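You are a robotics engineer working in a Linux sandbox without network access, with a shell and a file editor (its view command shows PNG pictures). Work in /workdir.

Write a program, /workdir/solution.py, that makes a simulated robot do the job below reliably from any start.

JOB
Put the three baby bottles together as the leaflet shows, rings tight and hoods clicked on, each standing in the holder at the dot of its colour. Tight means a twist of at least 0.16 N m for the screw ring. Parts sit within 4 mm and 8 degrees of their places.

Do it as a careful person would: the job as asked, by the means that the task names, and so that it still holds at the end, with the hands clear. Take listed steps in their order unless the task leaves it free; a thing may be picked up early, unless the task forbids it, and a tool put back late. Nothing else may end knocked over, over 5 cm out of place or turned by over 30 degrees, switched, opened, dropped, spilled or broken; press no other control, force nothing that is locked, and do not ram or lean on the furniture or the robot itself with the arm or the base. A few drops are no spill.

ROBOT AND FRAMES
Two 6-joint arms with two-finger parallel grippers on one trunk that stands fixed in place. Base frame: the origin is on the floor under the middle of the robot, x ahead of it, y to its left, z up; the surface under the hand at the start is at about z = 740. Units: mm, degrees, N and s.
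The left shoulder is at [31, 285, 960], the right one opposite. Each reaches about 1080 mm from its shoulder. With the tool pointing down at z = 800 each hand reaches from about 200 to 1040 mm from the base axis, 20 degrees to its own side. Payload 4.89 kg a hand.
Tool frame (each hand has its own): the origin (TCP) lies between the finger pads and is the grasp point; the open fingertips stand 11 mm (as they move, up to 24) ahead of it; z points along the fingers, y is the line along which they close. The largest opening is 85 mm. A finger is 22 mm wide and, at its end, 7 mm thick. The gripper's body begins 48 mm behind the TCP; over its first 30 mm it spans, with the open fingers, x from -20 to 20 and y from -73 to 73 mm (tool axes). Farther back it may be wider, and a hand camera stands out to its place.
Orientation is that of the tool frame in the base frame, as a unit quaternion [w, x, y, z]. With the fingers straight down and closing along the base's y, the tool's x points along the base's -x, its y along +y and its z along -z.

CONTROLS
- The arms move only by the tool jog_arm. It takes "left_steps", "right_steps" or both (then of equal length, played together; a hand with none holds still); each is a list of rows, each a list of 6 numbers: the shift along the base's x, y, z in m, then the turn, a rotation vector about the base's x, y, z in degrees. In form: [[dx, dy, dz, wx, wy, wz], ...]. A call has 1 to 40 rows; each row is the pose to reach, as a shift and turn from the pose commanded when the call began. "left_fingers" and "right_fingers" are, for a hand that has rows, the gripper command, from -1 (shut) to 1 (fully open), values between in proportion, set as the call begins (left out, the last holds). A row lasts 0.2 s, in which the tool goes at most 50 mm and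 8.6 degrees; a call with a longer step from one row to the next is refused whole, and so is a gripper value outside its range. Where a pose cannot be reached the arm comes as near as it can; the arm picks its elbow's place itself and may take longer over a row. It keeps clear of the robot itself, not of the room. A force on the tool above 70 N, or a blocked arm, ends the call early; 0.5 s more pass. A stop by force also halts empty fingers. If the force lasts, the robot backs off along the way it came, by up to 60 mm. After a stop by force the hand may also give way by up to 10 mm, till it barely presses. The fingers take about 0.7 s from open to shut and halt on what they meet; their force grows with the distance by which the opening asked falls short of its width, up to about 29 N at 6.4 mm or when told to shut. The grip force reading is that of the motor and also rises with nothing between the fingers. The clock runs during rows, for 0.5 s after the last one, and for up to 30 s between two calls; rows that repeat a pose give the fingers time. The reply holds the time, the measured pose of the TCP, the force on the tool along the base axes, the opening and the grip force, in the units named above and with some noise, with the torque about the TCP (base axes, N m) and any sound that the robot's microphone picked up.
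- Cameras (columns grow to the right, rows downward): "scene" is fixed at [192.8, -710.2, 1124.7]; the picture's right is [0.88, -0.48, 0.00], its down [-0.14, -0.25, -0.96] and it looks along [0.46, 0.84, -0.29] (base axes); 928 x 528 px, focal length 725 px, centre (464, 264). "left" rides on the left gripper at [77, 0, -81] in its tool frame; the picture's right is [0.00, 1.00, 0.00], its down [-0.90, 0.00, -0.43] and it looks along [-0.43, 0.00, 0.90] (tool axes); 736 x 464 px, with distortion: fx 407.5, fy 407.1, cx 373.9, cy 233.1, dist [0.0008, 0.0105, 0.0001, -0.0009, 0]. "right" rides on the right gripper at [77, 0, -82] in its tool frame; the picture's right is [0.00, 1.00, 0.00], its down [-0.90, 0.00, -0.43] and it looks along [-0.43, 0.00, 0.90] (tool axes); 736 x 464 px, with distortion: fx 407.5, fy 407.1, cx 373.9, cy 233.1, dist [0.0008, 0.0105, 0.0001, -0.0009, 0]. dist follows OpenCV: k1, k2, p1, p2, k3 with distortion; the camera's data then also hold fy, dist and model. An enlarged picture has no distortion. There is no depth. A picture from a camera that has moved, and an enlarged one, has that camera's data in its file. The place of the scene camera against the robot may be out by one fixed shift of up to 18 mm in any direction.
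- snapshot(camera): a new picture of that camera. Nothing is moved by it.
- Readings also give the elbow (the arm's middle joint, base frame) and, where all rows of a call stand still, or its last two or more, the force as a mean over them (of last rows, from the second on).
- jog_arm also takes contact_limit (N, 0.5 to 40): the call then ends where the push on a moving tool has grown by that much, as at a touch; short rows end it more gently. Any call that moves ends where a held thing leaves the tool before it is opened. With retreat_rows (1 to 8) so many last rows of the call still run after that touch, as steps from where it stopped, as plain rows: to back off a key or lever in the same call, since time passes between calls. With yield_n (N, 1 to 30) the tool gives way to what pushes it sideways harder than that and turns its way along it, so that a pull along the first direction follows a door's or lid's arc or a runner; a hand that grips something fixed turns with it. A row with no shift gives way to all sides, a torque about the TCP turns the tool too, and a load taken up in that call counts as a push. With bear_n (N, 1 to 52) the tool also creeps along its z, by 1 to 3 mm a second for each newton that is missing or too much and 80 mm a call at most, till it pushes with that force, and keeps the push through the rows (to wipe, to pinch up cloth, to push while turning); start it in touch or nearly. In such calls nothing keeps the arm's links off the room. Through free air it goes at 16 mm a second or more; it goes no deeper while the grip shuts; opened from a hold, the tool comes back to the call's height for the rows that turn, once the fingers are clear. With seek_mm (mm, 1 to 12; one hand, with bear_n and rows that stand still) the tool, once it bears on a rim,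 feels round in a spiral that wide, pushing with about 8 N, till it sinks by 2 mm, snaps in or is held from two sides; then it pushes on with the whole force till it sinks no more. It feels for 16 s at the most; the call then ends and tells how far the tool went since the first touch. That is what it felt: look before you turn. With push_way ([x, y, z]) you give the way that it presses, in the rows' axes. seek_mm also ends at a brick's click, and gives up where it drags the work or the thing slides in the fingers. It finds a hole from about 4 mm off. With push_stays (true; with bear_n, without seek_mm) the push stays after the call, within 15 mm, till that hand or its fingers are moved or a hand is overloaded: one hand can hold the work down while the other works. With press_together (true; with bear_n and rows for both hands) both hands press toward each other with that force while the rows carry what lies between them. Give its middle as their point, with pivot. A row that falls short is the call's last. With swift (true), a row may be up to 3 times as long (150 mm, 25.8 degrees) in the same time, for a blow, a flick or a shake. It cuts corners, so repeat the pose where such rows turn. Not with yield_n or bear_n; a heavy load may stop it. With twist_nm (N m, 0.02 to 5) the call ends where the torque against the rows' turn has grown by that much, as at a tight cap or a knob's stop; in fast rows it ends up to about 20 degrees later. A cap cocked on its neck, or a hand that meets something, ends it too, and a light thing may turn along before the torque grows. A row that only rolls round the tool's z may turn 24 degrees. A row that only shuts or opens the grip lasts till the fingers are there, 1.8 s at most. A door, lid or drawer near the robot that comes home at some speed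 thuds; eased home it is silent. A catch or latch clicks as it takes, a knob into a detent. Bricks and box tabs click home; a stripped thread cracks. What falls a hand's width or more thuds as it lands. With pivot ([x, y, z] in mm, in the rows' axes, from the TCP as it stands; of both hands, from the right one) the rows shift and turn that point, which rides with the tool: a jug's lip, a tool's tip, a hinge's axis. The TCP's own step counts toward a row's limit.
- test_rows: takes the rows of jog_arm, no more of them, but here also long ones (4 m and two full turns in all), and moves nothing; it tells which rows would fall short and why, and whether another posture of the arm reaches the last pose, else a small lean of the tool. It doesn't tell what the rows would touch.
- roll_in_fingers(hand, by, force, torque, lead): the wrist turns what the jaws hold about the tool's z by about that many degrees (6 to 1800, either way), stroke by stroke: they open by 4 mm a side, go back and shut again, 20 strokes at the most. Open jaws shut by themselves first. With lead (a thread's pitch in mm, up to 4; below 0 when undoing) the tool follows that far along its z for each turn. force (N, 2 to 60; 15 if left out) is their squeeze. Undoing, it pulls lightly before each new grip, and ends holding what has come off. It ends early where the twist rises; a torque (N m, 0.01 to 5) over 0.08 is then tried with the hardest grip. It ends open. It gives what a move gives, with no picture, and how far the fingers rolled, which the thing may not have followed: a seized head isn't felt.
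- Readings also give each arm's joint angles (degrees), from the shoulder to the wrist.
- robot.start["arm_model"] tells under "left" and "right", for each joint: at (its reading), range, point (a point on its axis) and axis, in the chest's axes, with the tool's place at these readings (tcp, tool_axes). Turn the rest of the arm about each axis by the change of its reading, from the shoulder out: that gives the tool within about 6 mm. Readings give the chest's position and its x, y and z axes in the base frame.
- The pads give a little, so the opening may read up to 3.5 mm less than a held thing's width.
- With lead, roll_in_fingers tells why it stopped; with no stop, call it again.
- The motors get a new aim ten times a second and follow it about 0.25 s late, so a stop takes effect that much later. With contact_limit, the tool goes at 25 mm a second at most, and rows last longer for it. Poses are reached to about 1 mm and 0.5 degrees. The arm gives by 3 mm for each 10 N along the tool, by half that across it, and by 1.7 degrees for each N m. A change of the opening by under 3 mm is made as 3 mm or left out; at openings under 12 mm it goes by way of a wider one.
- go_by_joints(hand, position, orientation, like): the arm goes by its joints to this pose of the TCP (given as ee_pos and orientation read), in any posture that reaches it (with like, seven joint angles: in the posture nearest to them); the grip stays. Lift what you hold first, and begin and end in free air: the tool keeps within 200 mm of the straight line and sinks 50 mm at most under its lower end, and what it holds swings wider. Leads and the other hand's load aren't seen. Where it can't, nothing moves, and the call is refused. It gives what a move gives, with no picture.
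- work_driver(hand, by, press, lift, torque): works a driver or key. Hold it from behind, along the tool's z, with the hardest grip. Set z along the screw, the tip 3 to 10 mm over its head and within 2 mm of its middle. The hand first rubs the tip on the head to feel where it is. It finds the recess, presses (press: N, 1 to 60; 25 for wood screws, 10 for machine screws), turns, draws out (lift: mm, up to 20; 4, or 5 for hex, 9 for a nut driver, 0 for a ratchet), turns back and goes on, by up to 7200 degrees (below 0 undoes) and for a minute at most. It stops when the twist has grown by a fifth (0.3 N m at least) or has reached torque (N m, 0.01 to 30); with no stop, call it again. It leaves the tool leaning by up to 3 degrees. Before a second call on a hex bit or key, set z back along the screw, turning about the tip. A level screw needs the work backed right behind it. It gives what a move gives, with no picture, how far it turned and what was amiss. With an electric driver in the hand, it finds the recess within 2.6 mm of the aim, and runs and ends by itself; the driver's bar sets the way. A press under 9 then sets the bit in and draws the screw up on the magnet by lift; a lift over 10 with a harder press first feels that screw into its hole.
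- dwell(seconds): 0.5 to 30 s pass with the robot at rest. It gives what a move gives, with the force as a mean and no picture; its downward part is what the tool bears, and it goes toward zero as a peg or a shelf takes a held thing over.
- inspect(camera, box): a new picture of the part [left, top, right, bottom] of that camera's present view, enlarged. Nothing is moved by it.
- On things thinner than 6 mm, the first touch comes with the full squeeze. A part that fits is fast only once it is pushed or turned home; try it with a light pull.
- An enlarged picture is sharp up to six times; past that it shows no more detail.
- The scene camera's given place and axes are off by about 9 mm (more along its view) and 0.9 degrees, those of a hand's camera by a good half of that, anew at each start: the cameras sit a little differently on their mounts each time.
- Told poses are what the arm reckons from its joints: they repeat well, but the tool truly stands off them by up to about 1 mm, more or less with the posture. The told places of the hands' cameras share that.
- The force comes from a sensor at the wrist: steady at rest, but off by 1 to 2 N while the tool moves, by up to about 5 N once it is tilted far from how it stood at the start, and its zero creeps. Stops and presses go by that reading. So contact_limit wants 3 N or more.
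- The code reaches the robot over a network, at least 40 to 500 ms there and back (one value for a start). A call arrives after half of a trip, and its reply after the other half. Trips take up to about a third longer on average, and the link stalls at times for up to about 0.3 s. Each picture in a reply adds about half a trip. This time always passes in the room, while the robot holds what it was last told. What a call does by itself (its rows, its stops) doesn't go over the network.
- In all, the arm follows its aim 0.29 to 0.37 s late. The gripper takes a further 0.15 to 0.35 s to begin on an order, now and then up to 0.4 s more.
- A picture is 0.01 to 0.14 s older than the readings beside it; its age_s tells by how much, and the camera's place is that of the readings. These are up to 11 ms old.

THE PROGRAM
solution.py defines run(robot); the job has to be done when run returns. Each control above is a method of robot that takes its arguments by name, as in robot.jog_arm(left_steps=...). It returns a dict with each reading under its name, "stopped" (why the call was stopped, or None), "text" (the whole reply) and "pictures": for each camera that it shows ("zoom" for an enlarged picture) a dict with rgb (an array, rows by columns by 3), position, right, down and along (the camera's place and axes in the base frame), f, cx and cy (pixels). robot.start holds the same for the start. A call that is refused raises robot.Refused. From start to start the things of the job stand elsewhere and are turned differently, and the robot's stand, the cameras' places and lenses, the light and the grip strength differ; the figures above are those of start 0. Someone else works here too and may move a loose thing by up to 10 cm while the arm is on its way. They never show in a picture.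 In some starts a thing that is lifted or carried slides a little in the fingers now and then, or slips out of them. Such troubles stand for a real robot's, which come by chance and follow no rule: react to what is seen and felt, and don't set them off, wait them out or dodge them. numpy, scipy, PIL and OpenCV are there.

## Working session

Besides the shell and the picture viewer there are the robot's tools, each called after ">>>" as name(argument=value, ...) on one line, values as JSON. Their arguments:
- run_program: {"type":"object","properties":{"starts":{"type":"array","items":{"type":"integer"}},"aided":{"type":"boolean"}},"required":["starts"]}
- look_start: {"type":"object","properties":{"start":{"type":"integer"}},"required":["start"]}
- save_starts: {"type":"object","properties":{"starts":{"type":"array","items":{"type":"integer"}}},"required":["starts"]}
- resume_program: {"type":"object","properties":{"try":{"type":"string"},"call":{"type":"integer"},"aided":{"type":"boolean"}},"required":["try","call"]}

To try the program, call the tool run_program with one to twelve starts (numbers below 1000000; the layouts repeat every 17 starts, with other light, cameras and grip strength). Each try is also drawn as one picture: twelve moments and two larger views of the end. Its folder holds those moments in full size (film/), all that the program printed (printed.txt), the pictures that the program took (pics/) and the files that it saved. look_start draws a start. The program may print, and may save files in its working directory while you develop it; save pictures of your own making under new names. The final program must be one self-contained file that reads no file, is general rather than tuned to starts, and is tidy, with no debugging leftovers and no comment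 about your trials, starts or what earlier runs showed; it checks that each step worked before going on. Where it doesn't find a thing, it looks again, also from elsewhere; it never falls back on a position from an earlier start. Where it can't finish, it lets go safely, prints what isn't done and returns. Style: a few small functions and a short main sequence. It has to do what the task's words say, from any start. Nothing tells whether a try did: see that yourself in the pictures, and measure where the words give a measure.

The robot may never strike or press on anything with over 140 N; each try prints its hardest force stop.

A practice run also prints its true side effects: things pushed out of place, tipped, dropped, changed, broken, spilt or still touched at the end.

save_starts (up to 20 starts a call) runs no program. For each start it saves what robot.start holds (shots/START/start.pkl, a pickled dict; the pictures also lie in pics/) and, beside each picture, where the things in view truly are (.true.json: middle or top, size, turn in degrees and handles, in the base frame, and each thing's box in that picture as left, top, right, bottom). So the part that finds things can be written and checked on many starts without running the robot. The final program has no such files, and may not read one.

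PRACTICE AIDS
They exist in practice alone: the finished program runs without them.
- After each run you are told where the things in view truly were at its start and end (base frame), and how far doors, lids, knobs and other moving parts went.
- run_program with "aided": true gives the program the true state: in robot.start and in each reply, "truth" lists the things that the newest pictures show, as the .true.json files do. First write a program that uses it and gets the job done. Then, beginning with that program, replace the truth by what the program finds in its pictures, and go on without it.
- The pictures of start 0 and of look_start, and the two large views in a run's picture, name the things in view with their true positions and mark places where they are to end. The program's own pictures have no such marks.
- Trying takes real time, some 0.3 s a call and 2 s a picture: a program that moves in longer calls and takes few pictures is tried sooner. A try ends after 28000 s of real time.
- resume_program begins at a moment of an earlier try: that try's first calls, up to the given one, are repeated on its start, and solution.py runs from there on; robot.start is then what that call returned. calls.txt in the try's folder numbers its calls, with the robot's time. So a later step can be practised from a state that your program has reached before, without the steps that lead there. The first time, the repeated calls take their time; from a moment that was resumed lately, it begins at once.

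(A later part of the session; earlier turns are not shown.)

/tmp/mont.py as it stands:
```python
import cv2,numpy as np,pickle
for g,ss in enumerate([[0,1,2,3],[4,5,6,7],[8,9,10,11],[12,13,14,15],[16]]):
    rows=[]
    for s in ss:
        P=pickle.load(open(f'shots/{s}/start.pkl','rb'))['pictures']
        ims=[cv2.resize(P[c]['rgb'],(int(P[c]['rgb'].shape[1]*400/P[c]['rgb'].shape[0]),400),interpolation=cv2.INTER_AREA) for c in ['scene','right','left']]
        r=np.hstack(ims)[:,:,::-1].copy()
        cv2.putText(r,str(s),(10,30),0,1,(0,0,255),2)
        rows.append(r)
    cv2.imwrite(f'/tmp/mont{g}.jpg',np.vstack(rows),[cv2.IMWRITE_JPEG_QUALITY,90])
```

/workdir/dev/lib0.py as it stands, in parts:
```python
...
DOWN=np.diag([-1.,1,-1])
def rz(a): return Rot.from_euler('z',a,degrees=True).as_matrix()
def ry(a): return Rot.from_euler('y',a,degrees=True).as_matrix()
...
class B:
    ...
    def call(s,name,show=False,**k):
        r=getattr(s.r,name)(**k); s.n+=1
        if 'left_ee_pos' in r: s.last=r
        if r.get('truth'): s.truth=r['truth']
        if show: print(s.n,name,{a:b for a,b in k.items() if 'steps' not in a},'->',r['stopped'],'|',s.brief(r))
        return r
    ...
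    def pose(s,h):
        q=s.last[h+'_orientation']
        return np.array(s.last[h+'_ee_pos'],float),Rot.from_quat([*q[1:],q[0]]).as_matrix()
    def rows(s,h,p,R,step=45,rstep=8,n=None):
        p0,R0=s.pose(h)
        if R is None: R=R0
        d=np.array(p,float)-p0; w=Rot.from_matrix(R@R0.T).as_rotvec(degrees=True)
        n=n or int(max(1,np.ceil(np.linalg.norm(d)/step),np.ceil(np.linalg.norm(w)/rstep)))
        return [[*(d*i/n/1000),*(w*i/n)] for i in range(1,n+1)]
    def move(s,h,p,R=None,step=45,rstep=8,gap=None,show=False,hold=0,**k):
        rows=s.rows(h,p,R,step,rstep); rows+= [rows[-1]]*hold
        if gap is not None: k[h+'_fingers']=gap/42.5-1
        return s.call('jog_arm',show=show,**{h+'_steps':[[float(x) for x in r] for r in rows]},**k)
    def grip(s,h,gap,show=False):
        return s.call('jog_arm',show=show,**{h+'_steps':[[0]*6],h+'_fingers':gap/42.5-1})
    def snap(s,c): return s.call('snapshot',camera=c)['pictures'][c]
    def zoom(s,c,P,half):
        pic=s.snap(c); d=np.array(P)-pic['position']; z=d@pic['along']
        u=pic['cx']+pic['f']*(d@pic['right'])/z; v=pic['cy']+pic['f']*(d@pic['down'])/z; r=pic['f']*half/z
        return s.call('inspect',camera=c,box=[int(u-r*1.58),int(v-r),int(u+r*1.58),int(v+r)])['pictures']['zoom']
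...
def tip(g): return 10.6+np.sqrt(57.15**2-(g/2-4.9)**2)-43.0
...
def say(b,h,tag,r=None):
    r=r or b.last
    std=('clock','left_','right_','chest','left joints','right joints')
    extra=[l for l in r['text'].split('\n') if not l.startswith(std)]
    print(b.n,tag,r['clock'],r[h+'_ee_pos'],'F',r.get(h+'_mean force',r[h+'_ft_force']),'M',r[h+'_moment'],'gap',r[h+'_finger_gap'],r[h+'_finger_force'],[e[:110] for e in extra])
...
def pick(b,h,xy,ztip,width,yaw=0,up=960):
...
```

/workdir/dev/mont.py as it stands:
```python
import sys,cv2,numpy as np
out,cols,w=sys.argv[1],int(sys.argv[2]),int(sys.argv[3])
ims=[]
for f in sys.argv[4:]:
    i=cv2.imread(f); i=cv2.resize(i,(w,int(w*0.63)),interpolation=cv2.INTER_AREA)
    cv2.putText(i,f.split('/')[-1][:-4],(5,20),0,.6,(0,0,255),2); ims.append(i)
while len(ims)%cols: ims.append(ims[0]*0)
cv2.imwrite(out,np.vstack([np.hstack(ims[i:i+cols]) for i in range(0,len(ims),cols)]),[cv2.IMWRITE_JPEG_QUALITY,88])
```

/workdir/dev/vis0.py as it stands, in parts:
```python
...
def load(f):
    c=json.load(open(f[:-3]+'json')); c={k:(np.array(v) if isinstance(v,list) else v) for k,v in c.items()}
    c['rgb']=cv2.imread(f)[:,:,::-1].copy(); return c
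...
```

```bash
cd /workdir; d=$(ls -d runs/009*); cat $d/printed.txt | cut -c1-300 | head -60; tail -1 $d/calls.txt
```

```text
1 turn -45.0 146.5 [692.4, 237.3, 882.7] F [-0.5, 0.6, 3.5] M [0.03, 0.12, 0.06] gap 49.7 27.0 []
    [('baby bottle', [693.0, 237.0, 811.0], 0, -118.0), ('screw ring', [693.0, 237.0, 869.0], 0, -160.0)]
5 regrip 45.2 152.1 [692.4, 237.4, 881.3] F [0.8, 0.47, 0.11] M [-0.07, 0.12, 0.02] gap 49.7 26.4 []
6 turn -44.7 155.2 [692.5, 237.4, 880.6] F [-0.8, 0.5, 4.1] M [-0.03, 0.11, 0.04] gap 49.7 26.9 []
      [0.05, 0.04, 0.19] [-1.1, -2.2, 0.2]
    [('baby bottle', [693.0, 237.0, 811.0], 0, -118.0), ('screw ring', [693.0, 237.0, 869.0], 0, 110.0)]
10 regrip 45.0 161.0 [692.8, 237.4, 879.0] F [1.21, 0.13, -0.01] M [-0.05, 0.17, 0.0] gap 49.7 26.6 []
11 turn -45.1 164.2 [692.5, 237.6, 878.1] F [-0.7, 0.4, 4.2] M [-0.02, 0.07, 0.03] gap 49.7 26.2 []
      [0.03, 0.05, 0.17] [-0.9, -2.0, 0.4]
    [('baby bottle', [693.0, 237.0, 811.0], 0, -118.0), ('screw ring', [693.0, 237.0, 868.0], 0, 20.0)]
15 regrip 45.0 169.8 [692.5, 237.3, 877.0] F [0.31, -0.07, -0.12] M [-0.02, 0.03, 0.0] gap 49.7 26.7 []
16 turn -44.9 172.9 [692.5, 237.5, 876.0] F [0.2, 0.1, 2.9] M [-0.03, 0.08, 0.04] gap 49.7 27.6 []
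      [0.03, 0.04, 0.18] [-0.7, -1.9, 0.4]
    [('baby bottle', [692.0, 237.0, 811.0], 0, -118.0), ('screw ring', [693.0, 237.0, 867.0], 0, -70.0)]
20 regrip 45.0 178.1 [692.6, 237.6, 875.1] F [0.73, 0.29, 2.02] M [-0.01, 0.16, 0.01] gap 49.7 27.1 []
21 turn -45.2 181.2 [692.5, 237.6, 874.4] F [-0.4, 0.4, 5.0] M [-0.08, 0.05, 0.05] gap 49.7 26.8 []
      [0.02, 0.02, 0.19] [-1.5, -2.0, 0.3]
    [('baby bottle', [692.0, 237.0, 811.0], 0, -118.0), ('screw ring', [692.0, 237.0, 866.0], 0, -160.0)]
25 regrip 45.1 186.8 [692.4, 237.4, 873.1] F [0.57, 0.4, 0.38] M [-0.07, 0.0, 0.01] gap 49.7 26.5 []
26 turn -45.0 189.9 [692.5, 237.6, 872.1] F [-0.2, 0.5, 4.5] M [-0.05, 0.12, 0.05] gap 49.7 26.7 []
      [0.01, 0.06, 0.16] [-1.2, -2.1, 0.6]
    [('baby bottle', [692.0, 237.0, 811.0], 0, -118.0), ('screw ring', [693.0, 237.0, 866.0], 0, 110.0)]
30 regrip 45.0 195.5 [692.4, 237.4, 870.6] F [1.01, 0.33, 0.45] M [-0.04, 0.12, 0.0] gap 49.7 26.9 []
31 turn 8.0 197.4 [692.4, 237.5, 870.3] F [1.1, 0.1, 1.0] M [0.05, 0.17, -0.26] gap 49.7 26.7 ['stopped in row 7 (left hand): the torque grew by the amount asked; the commanded pose is now the measured one']
      [0.06, 0.07, 0.49] [-1.0, -3.1, 0.6]
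    [('baby bottle', [692.0, 238.0, 811.0], 0, -118.0), ('screw ring', [692.0, 237.0, 865.0], 0, 73.0)]
stopped in row 7 (left hand): the torque grew by the amount asked; the commanded pose is now the measured one
33 dwell 198.7 [692.5, 237.5, 870.3] F [0.98, 0.53, 0.5] M [0.06, 0.18, -0.26] gap 49.7 27.0 []
140 198.9 s inspect
```

```bash
cd /workdir; cat dev/lib0.py > solution.py; cat >> solution.py <<'EOF'
def tr(b,*names):
    b.snap('scene'); print('   ',[(t['name'],t['centre'],t['tilt'],t['yaw']) for t in b.truth if np.hypot(t['centre'][0]-692,t['centre'][1]-237)<40 and t['name'] in('baby bottle','screw ring','bottle hood')])
def run(robot):
    b=B(robot); cup=np.array([692.3,237.4]); h='left'; g='right'
    b.grip(h,70); b.move(h,[*cup,960]); b.grip(g,68); p,R=b.pose(g); b.snap(g); b.move(g,p-R[:,2]*90); b.snap(g); b.move(g,[450,-100,950],DOWN); b.move(g,[450,-350,950],DOWN); tr(b)
    b.zoom('scene',[*cup,865],40)
    z=pick(b,h,[688,-49],750+4,50,up=950)
    b.snap(h)
    b.move(h,[688,100,990],DOWN); b.move(h,[*cup,990],DOWN); b.move(h,[*cup,z+115+45],DOWN); b.move(h,[*cup,z+115+25],DOWN,hold=1); say(b,h,'over')
    b.move(h,[*cup,z+115-2],DOWN,contact_limit=4); say(b,h,'down'); tr(b)
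    for i in range(14):
        r=b.call('jog_arm',left_steps=[[0,0,-.001,0,0,0]]*3); say(b,h,'step')
        if r['left_mean force'][2]>33: break
    tr(b); b.zoom('scene',[*cup,865],40)
    b.call('jog_arm',left_steps=[[0,0,.008,0,0,0]]*3); say(b,h,'up')
    b.call('jog_arm',left_steps=[[0,0,.008,0,0,0]]*3); say(b,h,'up'); tr(b)
    b.move(h,[*cup,z+115],DOWN,contact_limit=4); say(b,h,'down')
    b.grip(h,70); b.move(h,[*cup,980]); tr(b); b.zoom('scene',[*cup,865],40)
EOF
```

```text
(no output)
```

>>> resume_program(try="009_start8", call=140, aided=true)

```text
start 8: the program ran to its end; ended at 255 s after 50 calls; force stops 0; side effects: none; picture: runs/010_start8/film.png
truly, at the start (base frame, mm): bottle holder middle [677.0, 151.0, 767.0], turned -92.0 degrees; baby bottle middle [767.0, -32.0, 805.0], turned -98.0 degrees; vent insert middle [633.0, 441.0, 760.0], turned -130.0 degrees; bottle teat middle [609.0, -87.0, 768.0], turned -146.0 degrees; baby bottle middle [825.0, 473.0, 805.0], turned 52.0 degrees; vent insert middle [562.0, 99.0, 760.0], turned -99.0 degrees; bottle teat middle [550.0, -212.0, 763.0], turned 133.0 degrees; baby bottle middle [801.0, -129.0, 805.0], turned -43.0 degrees; vent insert middle [596.0, 383.0, 760.0], turned 132.0 degrees; bottle teat middle [538.0, -97.0, 768.0], turned -158.0 degrees; screw ring middle [722.0, 333.0, 759.0], turned -115.0 degrees; bottle hood middle [688.0, -49.0, 772.0], turned -92.0 degrees; screw ring middle [614.0, -167.0, 759.0], turned 178.0 degrees; bottle hood middle [804.0, 346.0, 772.0], turned -92.0 degrees; screw ring middle [741.0, 462.0, 759.0], turned -123.0 degrees; bottle hood middle [789.0, 185.0, 772.0], turned 83.0 degrees
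truly, at the end (base frame, mm): bottle holder middle [678.0, 152.0, 767.0], turned -93.0 degrees; baby bottle middle [691.0, 239.0, 811.0], turned -119.0 degrees; vent insert middle [633.0, 441.0, 760.0], turned -130.0 degrees; baby bottle middle [826.0, 473.0, 805.0], turned 52.0 degrees; bottle teat middle [550.0, -212.0, 763.0], turned 133.0 degrees; baby bottle middle [801.0, -129.0, 805.0], turned -43.0 degrees; vent insert middle [596.0, 383.0, 760.0], turned 132.0 degrees; bottle teat middle [538.0, -97.0, 768.0], turned -158.0 degrees; screw ring middle [691.0, 239.0, 865.0], turned 72.0 degrees; bottle hood middle [691.0, 239.0, 888.0], turned -93.0 degrees; screw ring middle [614.0, -167.0, 759.0], turned 178.0 degrees; bottle hood middle [804.0, 346.0, 772.0], turned -92.0 degrees; screw ring middle [741.0, 462.0, 759.0], turned -123.0 degrees; bottle hood middle [789.0, 185.0, 772.0], turned 83.0 degrees; draining board middle [697.0, 151.0, 745.0], turned -92.0 degrees; baby bottle leaflet middle [980.0, 140.0, 873.0], turned -90.0 degrees
[-0.11, 0.09, 0.02] gap 49.7 27.3 []
23 down 228.6 [691.7, 238.0, 891.0] F [1.0, 0.1, 1.1] M [0.0, 0.12, 0.02] gap 50.0 26.5 ['stopped in row 1 (left hand): the force on the tool changed by as much as was asked; the commanded pose now li']
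    [('baby bottle', [692.0, 237.0, 811.0], 0, -118.0), ('screw ring', [692.0, 237.0, 865.0], 0, 73.0), ('bottle hood', [693.0, 238.0, 889.0], 0, -92.0)]
25 step 230.1 [691.6, 238.0, 890.9] F [0.69, 0.05, 2.33] M [0.03, 0.11, 0.01] gap 50.0 26.6 []
26 step 231.4 [691.7, 237.9, 890.8] F [0.54, 0.11, 4.7] M [0.01, 0.15, 0.02] gap 50.0 26.7 []
27 step 232.7 [691.9, 237.9, 890.8] F [0.25, 0.15, 6.72] M [0.03, 0.15, 0.02] gap 50.0 26.6 []
28 step 234.1 [692.1, 237.8, 890.7] F [-0.05, 0.17, 8.87] M [0.05, 0.15, 0.01] gap 50.0 26.9 []
29 step 235.4 [692.4, 237.5, 890.6] F [-0.61, 0.27, 11.06] M [0.04, 0.18, 0.01] gap 50.0 27.2 []
30 step 236.7 [692.6, 237.4, 890.5] F [-1.07, 0.4, 13.02] M [0.03, 0.14, 0.01] gap 50.0 27.0 []
31 step 238.1 [692.8, 237.4, 890.4] F [-1.5, 0.48, 14.92] M [0.03, 0.19, 0.01] gap 50.0 27.1 []
32 step 239.4 [692.8, 237.7, 890.3] F [-1.04, -0.4, 16.68] M [0.0, 0.17, 0.01] gap 50.0 26.6 []
33 step 240.8 [692.8, 237.7, 890.3] F [-1.03, -0.29, 16.9] M [-0.01, 0.14, 0.01] gap 50.0 26.7 []
34 step 242.1 [692.9, 237.4, 889.2] F [-3.31, 0.44, 18.99] M [0.04, 0.13, 0.01] gap 50.0 26.9 ['heard: snap']
35 step 243.4 [693.0, 237.6, 889.0] F [-2.67, -0.24, 20.86] M [0.02, 0.11, 0.0] gap 50.0 27.0 []
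36 step 244.8 [693.0, 237.6, 889.0] F [-2.48, -0.39, 21.0] M [0.07, 0.11, 0.0] gap 50.0 26.7 []
37 step 246.1 [693.2, 237.4, 888.4] F [-1.93, -0.05, 21.85] M [0.06, 0.05, 0.02] gap 50.0 27.0 []
38 step 247.4 [693.2, 237.8, 887.6] F [-1.63, -0.01, 22.13] M [0.09, 0.11, 0.02] gap 50.0 26.8 []
    [('baby bottle', [694.0, 237.0, 811.0], 0, -119.0), ('screw ring', [694.0, 237.0, 865.0], 0, 72.0), ('bottle hood', [694.0, 238.0, 887.0], 0, -93.0)]
42 up 249.1 [692.9, 237.8, 887.8] F [1.1, -0.03, 7.42] M [0.11, -0.08, 0.02] gap 50.0 27.7 []
43 up 250.4 [692.2, 238.3, 892.8] F [0.74, 0.07, -1.36] M [0.01, 0.12, 0.01] gap 50.0 26.8 []
    [('baby bottle', [692.0, 238.0, 816.0], 1, -119.0), ('screw ring', [693.0, 238.0, 870.0], 1, 72.0), ('bottle hood', [693.0, 238.0, 892.0], 1, -93.0)]
45 down 251.5 [692.2, 237.4, 889.8] F [1.2, 0.1, -0.7] M [-0.02, 0.17, 0.03] gap 50.0 26.8 []
    [('baby bottle', [691.0, 239.0, 811.0], 0, -119.0), ('screw ring', [691.0, 239.0, 865.0], 0, 72.0), ('bottle hood', [691.0, 239.0, 888.0], 0, -93.0)]
```

```bash
cd /workdir; d=$(ls -d runs/010*); cat $d/printed.txt | cut -c1-300 | head -18; tail -1 $d/calls.txt;  python3 dev/mont.py /tmp/a.jpg 3 600 $(ls $d/pics/*.png | grep -v scene| tail -6)
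```

```text
    [('baby bottle', [692.0, 237.0, 811.0], 0, -118.0), ('screw ring', [692.0, 237.0, 865.0], 0, 73.0)]
15 at 217.4 [688.0, -49.5, 774.8] F [0.2, 0.5, 0.1] M [-0.06, 0.03, 0.01] gap 73.6 0.1 []
16 grip 219.6 [688.4, -49.8, 775.0] F [0.47, 0.6, 0.31] M [-0.06, 0.06, 0.02] gap 46.4 26.4 []
17 lift 221.2 [687.9, -49.1, 950.1] F [0.9, 0.6, -1.2] M [-0.07, 0.14, -0.01] gap 46.4 26.4 []
22 over 226.6 [692.3, 237.2, 914.8] F [0.5, 0.8, 0.3] M [-0.11, 0.09, 0.02] gap 49.7 27.3 []
23 down 228.6 [691.7, 238.0, 891.0] F [1.0, 0.1, 1.1] M [0.0, 0.12, 0.02] gap 50.0 26.5 ['stopped in row 1 (left hand): the force on the tool changed by as much as was asked; the commanded pose now li']
    [('baby bottle', [692.0, 237.0, 811.0], 0, -118.0), ('screw ring', [692.0, 237.0, 865.0], 0, 73.0), ('bottle hood', [693.0, 238.0, 889.0], 0, -92.0)]
25 step 230.1 [691.6, 238.0, 890.9] F [0.69, 0.05, 2.33] M [0.03, 0.11, 0.01] gap 50.0 26.6 []
26 step 231.4 [691.7, 237.9, 890.8] F [0.54, 0.11, 4.7] M [0.01, 0.15, 0.02] gap 50.0 26.7 []
27 step 232.7 [691.9, 237.9, 890.8] F [0.25, 0.15, 6.72] M [0.03, 0.15, 0.02] gap 50.0 26.6 []
28 step 234.1 [692.1, 237.8, 890.7] F [-0.05, 0.17, 8.87] M [0.05, 0.15, 0.01] gap 50.0 26.9 []
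29 step 235.4 [692.4, 237.5, 890.6] F [-0.61, 0.27, 11.06] M [0.04, 0.18, 0.01] gap 50.0 27.2 []
30 step 236.7 [692.6, 237.4, 890.5] F [-1.07, 0.4, 13.02] M [0.03, 0.14, 0.01] gap 50.0 27.0 []
31 step 238.1 [692.8, 237.4, 890.4] F [-1.5, 0.48, 14.92] M [0.03, 0.19, 0.01] gap 50.0 27.1 []
32 step 239.4 [692.8, 237.7, 890.3] F [-1.04, -0.4, 16.68] M [0.0, 0.17, 0.01] gap 50.0 26.6 []
33 step 240.8 [692.8, 237.7, 890.3] F [-1.03, -0.29, 16.9] M [-0.01, 0.14, 0.01] gap 50.0 26.7 []
34 step 242.1 [692.9, 237.4, 889.2] F [-3.31, 0.44, 18.99] M [0.04, 0.13, 0.01] gap 50.0 26.9 ['heard: snap']
35 step 243.4 [693.0, 237.6, 889.0] F [-2.67, -0.24, 20.86] M [0.02, 0.11, 0.0] gap 50.0 27.0 []
190 254.5 s inspect
```

View /tmp/a.jpg

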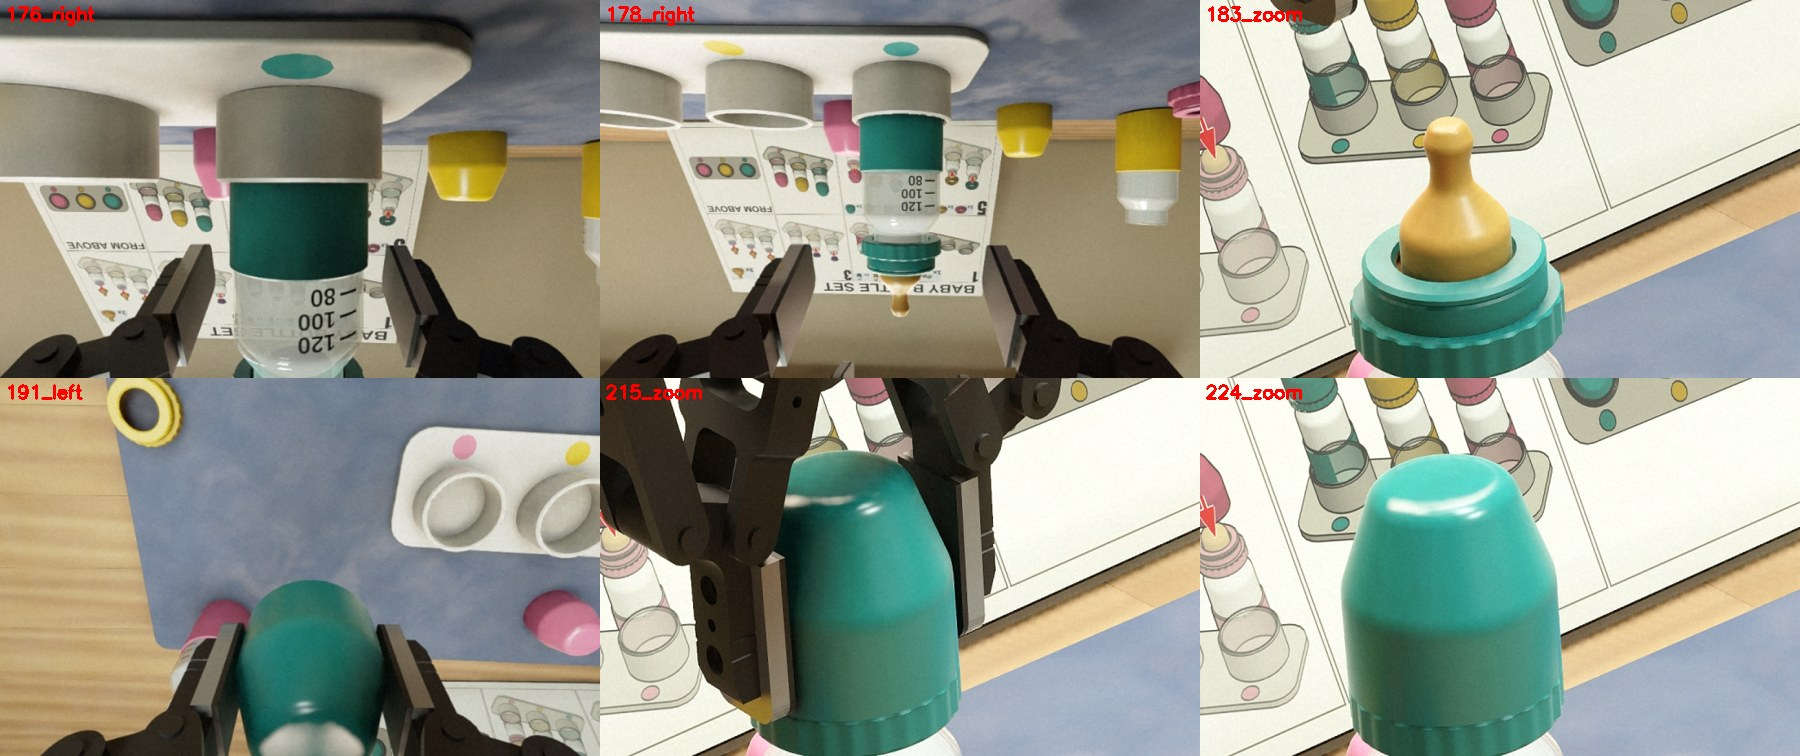

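```bash
cd /workdir
cat dev/lib0.py > solution.py; cat >> solution.py <<'EOF'
import json
def run(robot):
    b=B(robot); T=robot.start['truth']; log=[]
    def both(pl,Rl,pr,Rr):
        n=max(len(b.rows('left',pl,Rl)),len(b.rows('right',pr,Rr)))
        f=lambda rows:[[float(x) for x in r] for r in rows]
        b.call('jog_arm',left_steps=f(b.rows('left',pl,Rl,n=n)),right_steps=f(b.rows('right',pr,Rr,n=n)))
    def keep(tag,h,pic): log.append(dict(tag=tag,hand=h,pic={k:v for k,v in pic.items()},pose=b.pose(h)))
    F=ry(-20)@DOWN
    for yl,yr,x,z,R in [(180,-280,520,1090,DOWN),(180,-280,590,1080,F),(470,0,590,1080,F),(470,0,520,1090,DOWN)]:
        both([x,yl,z],R,[x,yr,z],R)
        for h in ('left','right'): keep('survey',h,b.snap(h))
    H=np.array([t for t in T if 'holder' in t['name']][0]['centre'])
    for h,s,o in (('right',-1,'left'),('left',1,'right')):
        b.move(o,[430,-s*450,1050],DOWN)
        C=H+[-60,s*90,0]
        for yaw,z in [(-110,1000),(-70,900),(-20,1000),(20,900),(70,1000),(110,900)]:
            b.move(h,[C[0],C[1],z],rz(yaw)@DOWN,hold=1); keep('cal',h,b.snap(h))
        b.move(h,[C[0],C[1],950],DOWN)
        for t in sorted(T,key=lambda t:t['centre'][1]):
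            P=np.array(t['centre'])
            if (P[1]-H[1])*s<0 or 'holder' in t['name']: continue
            if t['tilt']==0 and t['foot_top_z'][0]>745 and (int(P[0]+P[1])%3): continue
            up=0 if t['name']!='baby bottle' or t['tilt'] else 60
            for yaw,back in [(0,20),(s*70,60)][:2 if t['tilt'] or 'baby' in t['name'] else 1]:
                R=rz(-yaw)@DOWN
                p=P+R@[back,0,-125-up*.5]
                if P[0]>H[0]+170: 
                    p=np.array([P[0]-90,P[1]+(s*70 if yaw else 0),900]); R=rz(-yaw*.5)@DOWN
                b.move(h,p,R,hold=1)
                p,R=b.pose(h); cam=p+R@[77,0,-81.5]; al=R@[-.431,0,.9024]; d=P-cam; z=d@al
                u=372+407*(d@R[:,1])/z; v=233+407*(d@np.cross(al,R[:,1]))/z; r=407*(75 if 'baby' in t['name'] else 50)/z
                box=[max(0,u-r*1.58),max(0,v-r),min(735,u+r*1.58),min(463,v+r)]
                try: keep(t,h,b.call('inspect',camera=h,box=[int(x) for x in box])['pictures']['zoom'])
                except robot.Refused as e: print(e)
        b.move(h,[500,s*300,1000],DOWN)
    pickle.dump(dict(log=log,truth=T,start=robot.start),open('data.pkl','wb'))
EOF
```

```text
(no output)
```

>>> run_program(starts=[0,5,6,13], aided=true)

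```text
start 0: the program ran to its end; ended at 107 s after 70 calls; force stops 0; side effects: none; picture: runs/011_start0/film.png
truly, at the start (base frame, mm): bottle holder middle [626.0, 90.0, 767.0], turned -90.0 degrees; baby bottle middle [770.0, -86.0, 805.0], turned -132.0 degrees; vent insert middle [756.0, 453.0, 750.0], turned -101.0 degrees; bottle teat middle [479.0, -213.0, 764.0], turned 156.0 degrees; baby bottle middle [902.0, 424.0, 766.0], turned -90.0 degrees; vent insert middle [477.0, 364.0, 755.0], turned -49.0 degrees; bottle teat middle [524.0, -3.0, 768.0], turned -111.0 degrees; baby bottle middle [783.0, -192.0, 805.0], turned -153.0 degrees; vent insert middle [523.0, 183.0, 760.0], turned 25.0 degrees; bottle teat middle [710.0, -273.0, 764.0], turned -101.0 degrees; screw ring middle [672.0, 305.0, 759.0], turned -52.0 degrees; bottle hood middle [663.0, -91.0, 772.0], turned 25.0 degrees; screw ring middle [595.0, -195.0, 759.0], turned 28.0 degrees; bottle hood middle [745.0, 290.0, 772.0], turned -90.0 degrees; screw ring middle [652.0, 394.0, 759.0], turned -104.0 degrees; bottle hood middle [755.0, 170.0, 772.0], turned 81.0 degrees
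truly, at the end (base frame, mm): bottle holder middle [626.0, 90.0, 767.0], turned -90.0 degrees; baby bottle middle [770.0, -86.0, 805.0], turned -132.0 degrees; vent insert middle [756.0, 453.0, 750.0], turned -101.0 degrees; bottle teat middle [479.0, -213.0, 764.0], turned 156.0 degrees; baby bottle middle [902.0, 424.0, 766.0], turned -90.0 degrees; vent insert middle [477.0, 364.0, 755.0], turned -49.0 degrees; bottle teat middle [524.0, -3.0, 768.0], turned -111.0 degrees; baby bottle middle [783.0, -192.0, 805.0], turned -153.0 degrees; vent insert middle [523.0, 183.0, 760.0], turned 25.0 degrees; bottle teat middle [710.0, -273.0, 764.0], turned -101.0 degrees; screw ring middle [672.0, 305.0, 759.0], turned -52.0 degrees; bottle hood middle [663.0, -91.0, 772.0], turned 25.0 degrees; screw ring middle [595.0, -195.0, 759.0], turned 28.0 degrees; bottle hood middle [745.0, 290.0, 772.0], turned -90.0 degrees; screw ring middle [652.0, 394.0, 759.0], turned -104.0 degrees; bottle hood middle [755.0, 170.0, 772.0], turned 81.0 degrees

start 5: the program ran to its end; ended at 84 s after 62 calls; force stops 0; side effects: none; picture: runs/011_start5/film.png
truly, at the start (base frame, mm): bottle holder middle [676.0, 140.0, 767.0], turned -90.0 degrees; baby bottle middle [784.0, -38.0, 805.0], turned 14.0 degrees; vent insert middle [561.0, 239.0, 760.0], turned 162.0 degrees; bottle teat middle [597.0, 1.0, 768.0], turned -86.0 degrees; baby bottle middle [944.0, 378.0, 766.0], turned 92.0 degrees; vent insert middle [528.0, 455.0, 755.0], turned 11.0 degrees; bottle teat middle [616.0, -150.0, 768.0], turned -128.0 degrees; baby bottle middle [772.0, -182.0, 805.0], turned 87.0 degrees; vent insert middle [563.0, 326.0, 760.0], turned -177.0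 degrees; bottle teat middle [568.0, -221.0, 764.0], turned -7.0 degrees; screw ring middle [687.0, 350.0, 759.0], turned -169.0 degrees; bottle hood middle [695.0, -60.0, 772.0], turned -90.0 degrees; screw ring middle [660.0, -217.0, 757.0], turned 6.0 degrees; bottle hood middle [805.0, 369.0, 772.0], turned -91.0 degrees; screw ring middle [676.0, 482.0, 759.0], turned -9.0 degrees; bottle hood middle [835.0, 230.0, 772.0], turned -123.0 degrees
truly, at the end (base frame, mm): bottle holder middle [676.0, 140.0, 767.0], turned -90.0 degrees; baby bottle middle [784.0, -38.0, 805.0], turned 14.0 degrees; vent insert middle [561.0, 239.0, 760.0], turned 162.0 degrees; bottle teat middle [597.0, 1.0, 768.0], turned -86.0 degrees; baby bottle middle [944.0, 378.0, 766.0], turned 92.0 degrees; vent insert middle [528.0, 455.0, 755.0], turned 11.0 degrees; bottle teat middle [616.0, -150.0, 768.0], turned -128.0 degrees; baby bottle middle [772.0, -182.0, 805.0], turned 87.0 degrees; vent insert middle [563.0, 326.0, 760.0], turned -177.0 degrees; bottle teat middle [568.0, -221.0, 764.0], turned -7.0 degrees; screw ring middle [687.0, 350.0, 759.0], turned -169.0 degrees; bottle hood middle [695.0, -60.0, 772.0], turned -90.0 degrees; screw ring middle [660.0, -217.0, 757.0], turned 6.0 degrees; bottle hood middle [805.0, 369.0, 772.0], turned -91.0 degrees; screw ring middle [676.0, 482.0, 759.0], turned -9.0 degrees; bottle hood middle [835.0, 230.0, 772.0], turned -123.0 degrees

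start 6: the program ran to its end; ended at 104 s after 66 calls; force stops 0; side effects: none; picture: runs/011_start6/film.png
truly, at the start (base frame, mm): bottle holder middle [626.0, 90.0, 767.0], turned -90.0 degrees; baby bottle middle [785.0, -5.0, 805.0], turned 56.0 degrees; vent insert middle [619.0, 460.0, 755.0], turned 26.0 degrees; bottle teat middle [498.0, 214.0, 768.0], turned 180.0 degrees; baby bottle middle [780.0, 420.0, 805.0], turned -115.0 degrees; vent insert middle [539.0, 117.0, 760.0], turned 41.0 degrees; bottle teat middle [479.0, -82.0, 764.0], turned 21.0 degrees; baby bottle middle [783.0, -146.0, 805.0], turned 20.0 degrees; vent insert middle [714.0, 388.0, 760.0], turned -3.0 degrees; bottle teat middle [817.0, -217.0, 763.0], turned 148.0 degrees; screw ring middle [645.0, 290.0, 759.0], turned -90.0 degrees; bottle hood middle [620.0, -113.0, 772.0], turned 93.0 degrees; screw ring middle [626.0, -199.0, 759.0], turned 139.0 degrees; bottle hood middle [779.0, 290.0, 772.0], turned -142.0 degrees; screw ring middle [628.0, 362.0, 759.0], turned -68.0 degrees; bottle hood middle [759.0, 122.0, 772.0], turned 131.0 degrees
truly, at the end (base frame, mm): bottle holder middle [626.0, 90.0, 767.0], turned -90.0 degrees; baby bottle middle [785.0, -5.0, 805.0], turned 56.0 degrees; vent insert middle [619.0, 460.0, 755.0], turned 26.0 degrees; bottle teat middle [498.0, 214.0, 768.0], turned 180.0 degrees; baby bottle middle [780.0, 420.0, 805.0], turned -115.0 degrees; vent insert middle [539.0, 117.0, 760.0], turned 41.0 degrees; bottle teat middle [479.0, -82.0, 764.0], turned 21.0 degrees; baby bottle middle [783.0, -146.0, 805.0], turned 20.0 degrees; vent insert middle [714.0, 388.0, 760.0], turned -3.0 degrees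; bottle teat middle [817.0, -217.0, 763.0], turned 148.0 degrees; screw ring middle [645.0, 290.0, 759.0], turned -90.0 degrees; bottle hood middle [620.0, -113.0, 772.0], turned 93.0 degrees; screw ring middle [626.0, -199.0, 759.0], turned 139.0 degrees; bottle hood middle [779.0, 290.0, 772.0], turned -142.0 degrees; screw ring middle [628.0, 362.0, 759.0], turned -68.0 degrees; bottle hood middle [759.0, 122.0, 772.0], turned 131.0 degrees

start 13: the program ran to its end; ended at 78 s after 60 calls; force stops 0; side effects: none; picture: runs/011_start13/film.png
truly, at the start (base frame, mm): bottle holder middle [726.0, 132.0, 767.0], turned -90.0 degrees; baby bottle middle [853.0, 39.0, 805.0], turned -55.0 degrees; vent insert middle [618.0, 239.0, 760.0], turned -75.0 degrees; bottle teat middle [571.0, 13.0, 763.0], turned 89.0 degrees; baby bottle middle [923.0, 571.0, 765.0], turned 161.0 degrees; vent insert middle [614.0, 436.0, 760.0], turned 39.0 degrees; bottle teat middle [623.0, 79.0, 768.0], turned 180.0 degrees; baby bottle middle [880.0, -120.0, 805.0], turned 134.0 degrees; vent insert middle [632.0, 163.0, 760.0], turned 51.0 degrees; bottle teat middle [591.0, -130.0, 768.0], turned 11.0 degrees; screw ring middle [746.0, 331.0, 759.0], turned -90.0 degrees; bottle hood middle [723.0, -73.0, 772.0], turned -122.0 degrees; screw ring middle [724.0, -166.0, 759.0], turned 19.0 degrees; bottle hood middle [813.0, 341.0, 772.0], turned 0.0 degrees; screw ring middle [768.0, 469.0, 759.0], turned -98.0 degrees; bottle hood middle [871.0, 255.0, 772.0], turned 83.0 degrees
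truly, at the end (base frame, mm): bottle holder middle [726.0, 132.0, 767.0], turned -90.0 degrees; baby bottle middle [853.0, 39.0, 805.0], turned -55.0 degrees; vent insert middle [618.0, 239.0, 760.0], turned -75.0 degrees; bottle teat middle [571.0, 13.0, 763.0], turned 89.0 degrees; baby bottle middle [923.0, 571.0, 765.0], turned 161.0 degrees; vent insert middle [614.0, 436.0, 760.0], turned 39.0 degrees; bottle teat middle [623.0, 79.0, 768.0], turned 180.0 degrees; baby bottle middle [880.0, -120.0, 805.0], turned 134.0 degrees; vent insert middle [632.0, 163.0, 760.0], turned 51.0 degrees; bottle teat middle [591.0, -130.0, 768.0], turned 11.0 degrees; screw ring middle [746.0, 331.0, 759.0], turned -90.0 degrees; bottle hood middle [723.0, -73.0, 772.0], turned -122.0 degrees; screw ring middle [724.0, -166.0, 759.0], turned 19.0 degrees; bottle hood middle [813.0, 341.0, 772.0], turned 0.0 degrees; screw ring middle [768.0, 469.0, 759.0], turned -98.0 degrees; bottle hood middle [871.0, 255.0, 772.0], turned 83.0 degrees
```

```bash
cd /workdir; ls -la runs/*/data.pkl; df -h /workdir | tail -1
```

```text
-rw-r--r-- 1 agent agent 38287377 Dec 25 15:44 runs/011_start0/data.pkl
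-rw-r--r-- 1 agent agent 33195241 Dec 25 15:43 runs/011_start13/data.pkl
-rw-r--r-- 1 agent agent 34213669 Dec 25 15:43 runs/011_start5/data.pkl
-rw-r--r-- 1 agent agent 36250523 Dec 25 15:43 runs/011_start6/data.pkl
/dev/vda        252G  1.8G   80G   3% /
```

```bash
cd /workdir; cp solution.py dev/collect.py; cat > /tmp/g.py <<'EOF'
import pickle,cv2,numpy as np
ims=[];sv=[]
for s in (0,5,6,13):
    D=pickle.load(open(f'runs/011_start{s}/data.pkl','rb'))
    print(s,[ (c,D['start']['pictures'][c].get('dist'),D['start']['pictures'][c]['f']) for c in('left','right')])
    for e in D['log']:
        if isinstance(e['tag'],dict) and (e['tag']['tilt']>0):
            i=e['pic']['rgb']; h,w=i.shape[:2]; i=i[:,max(0,w//2-h*2//3):w//2+h*2//3]; i=cv2.resize(i,(280,210),interpolation=cv2.INTER_AREA); cv2.putText(i,f"{s} {e['tag']['tilt']}",(3,14),0,.5,(255,0,0),1); ims.append(i)
        if e['tag']=='survey' and s in (5,): sv.append(cv2.resize(e['pic']['rgb'],(490,309),interpolation=cv2.INTER_AREA))
while len(ims)%7: ims.append(ims[0]*0)
A=np.vstack([np.hstack(ims[i:i+7]) for i in range(0,len(ims),7)])
B=np.vstack([np.hstack(sv[i:i+4]) for i in range(0,len(sv),4)])
cv2.imwrite('/tmp/a.jpg',np.vstack([A,B])[:,:,::-1])
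EOF
python3 /tmp/g.py
```

```text
0 [('left', array([ 0.0008,  0.0105,  0.0001, -0.0009,  0.    ]), 407.5), ('right', array([ 0.0008,  0.0105,  0.0001, -0.0009,  0.    ]), 407.5)]
5 [('left', array([ 0.0008,  0.0105,  0.0001, -0.0009,  0.    ]), 407.5), ('right', array([ 0.0008,  0.0105,  0.0001, -0.0009,  0.    ]), 407.5)]
6 [('left', array([ 0.0008,  0.0105,  0.0001, -0.0009,  0.    ]), 407.5), ('right', array([ 0.0008,  0.0105,  0.0001, -0.0009,  0.    ]), 407.5)]
13 [('left', array([ 0.0008,  0.0105,  0.0001, -0.0009,  0.    ]), 407.5), ('right', array([ 0.0008,  0.0105,  0.0001, -0.0009,  0.    ]), 407.5)]
```

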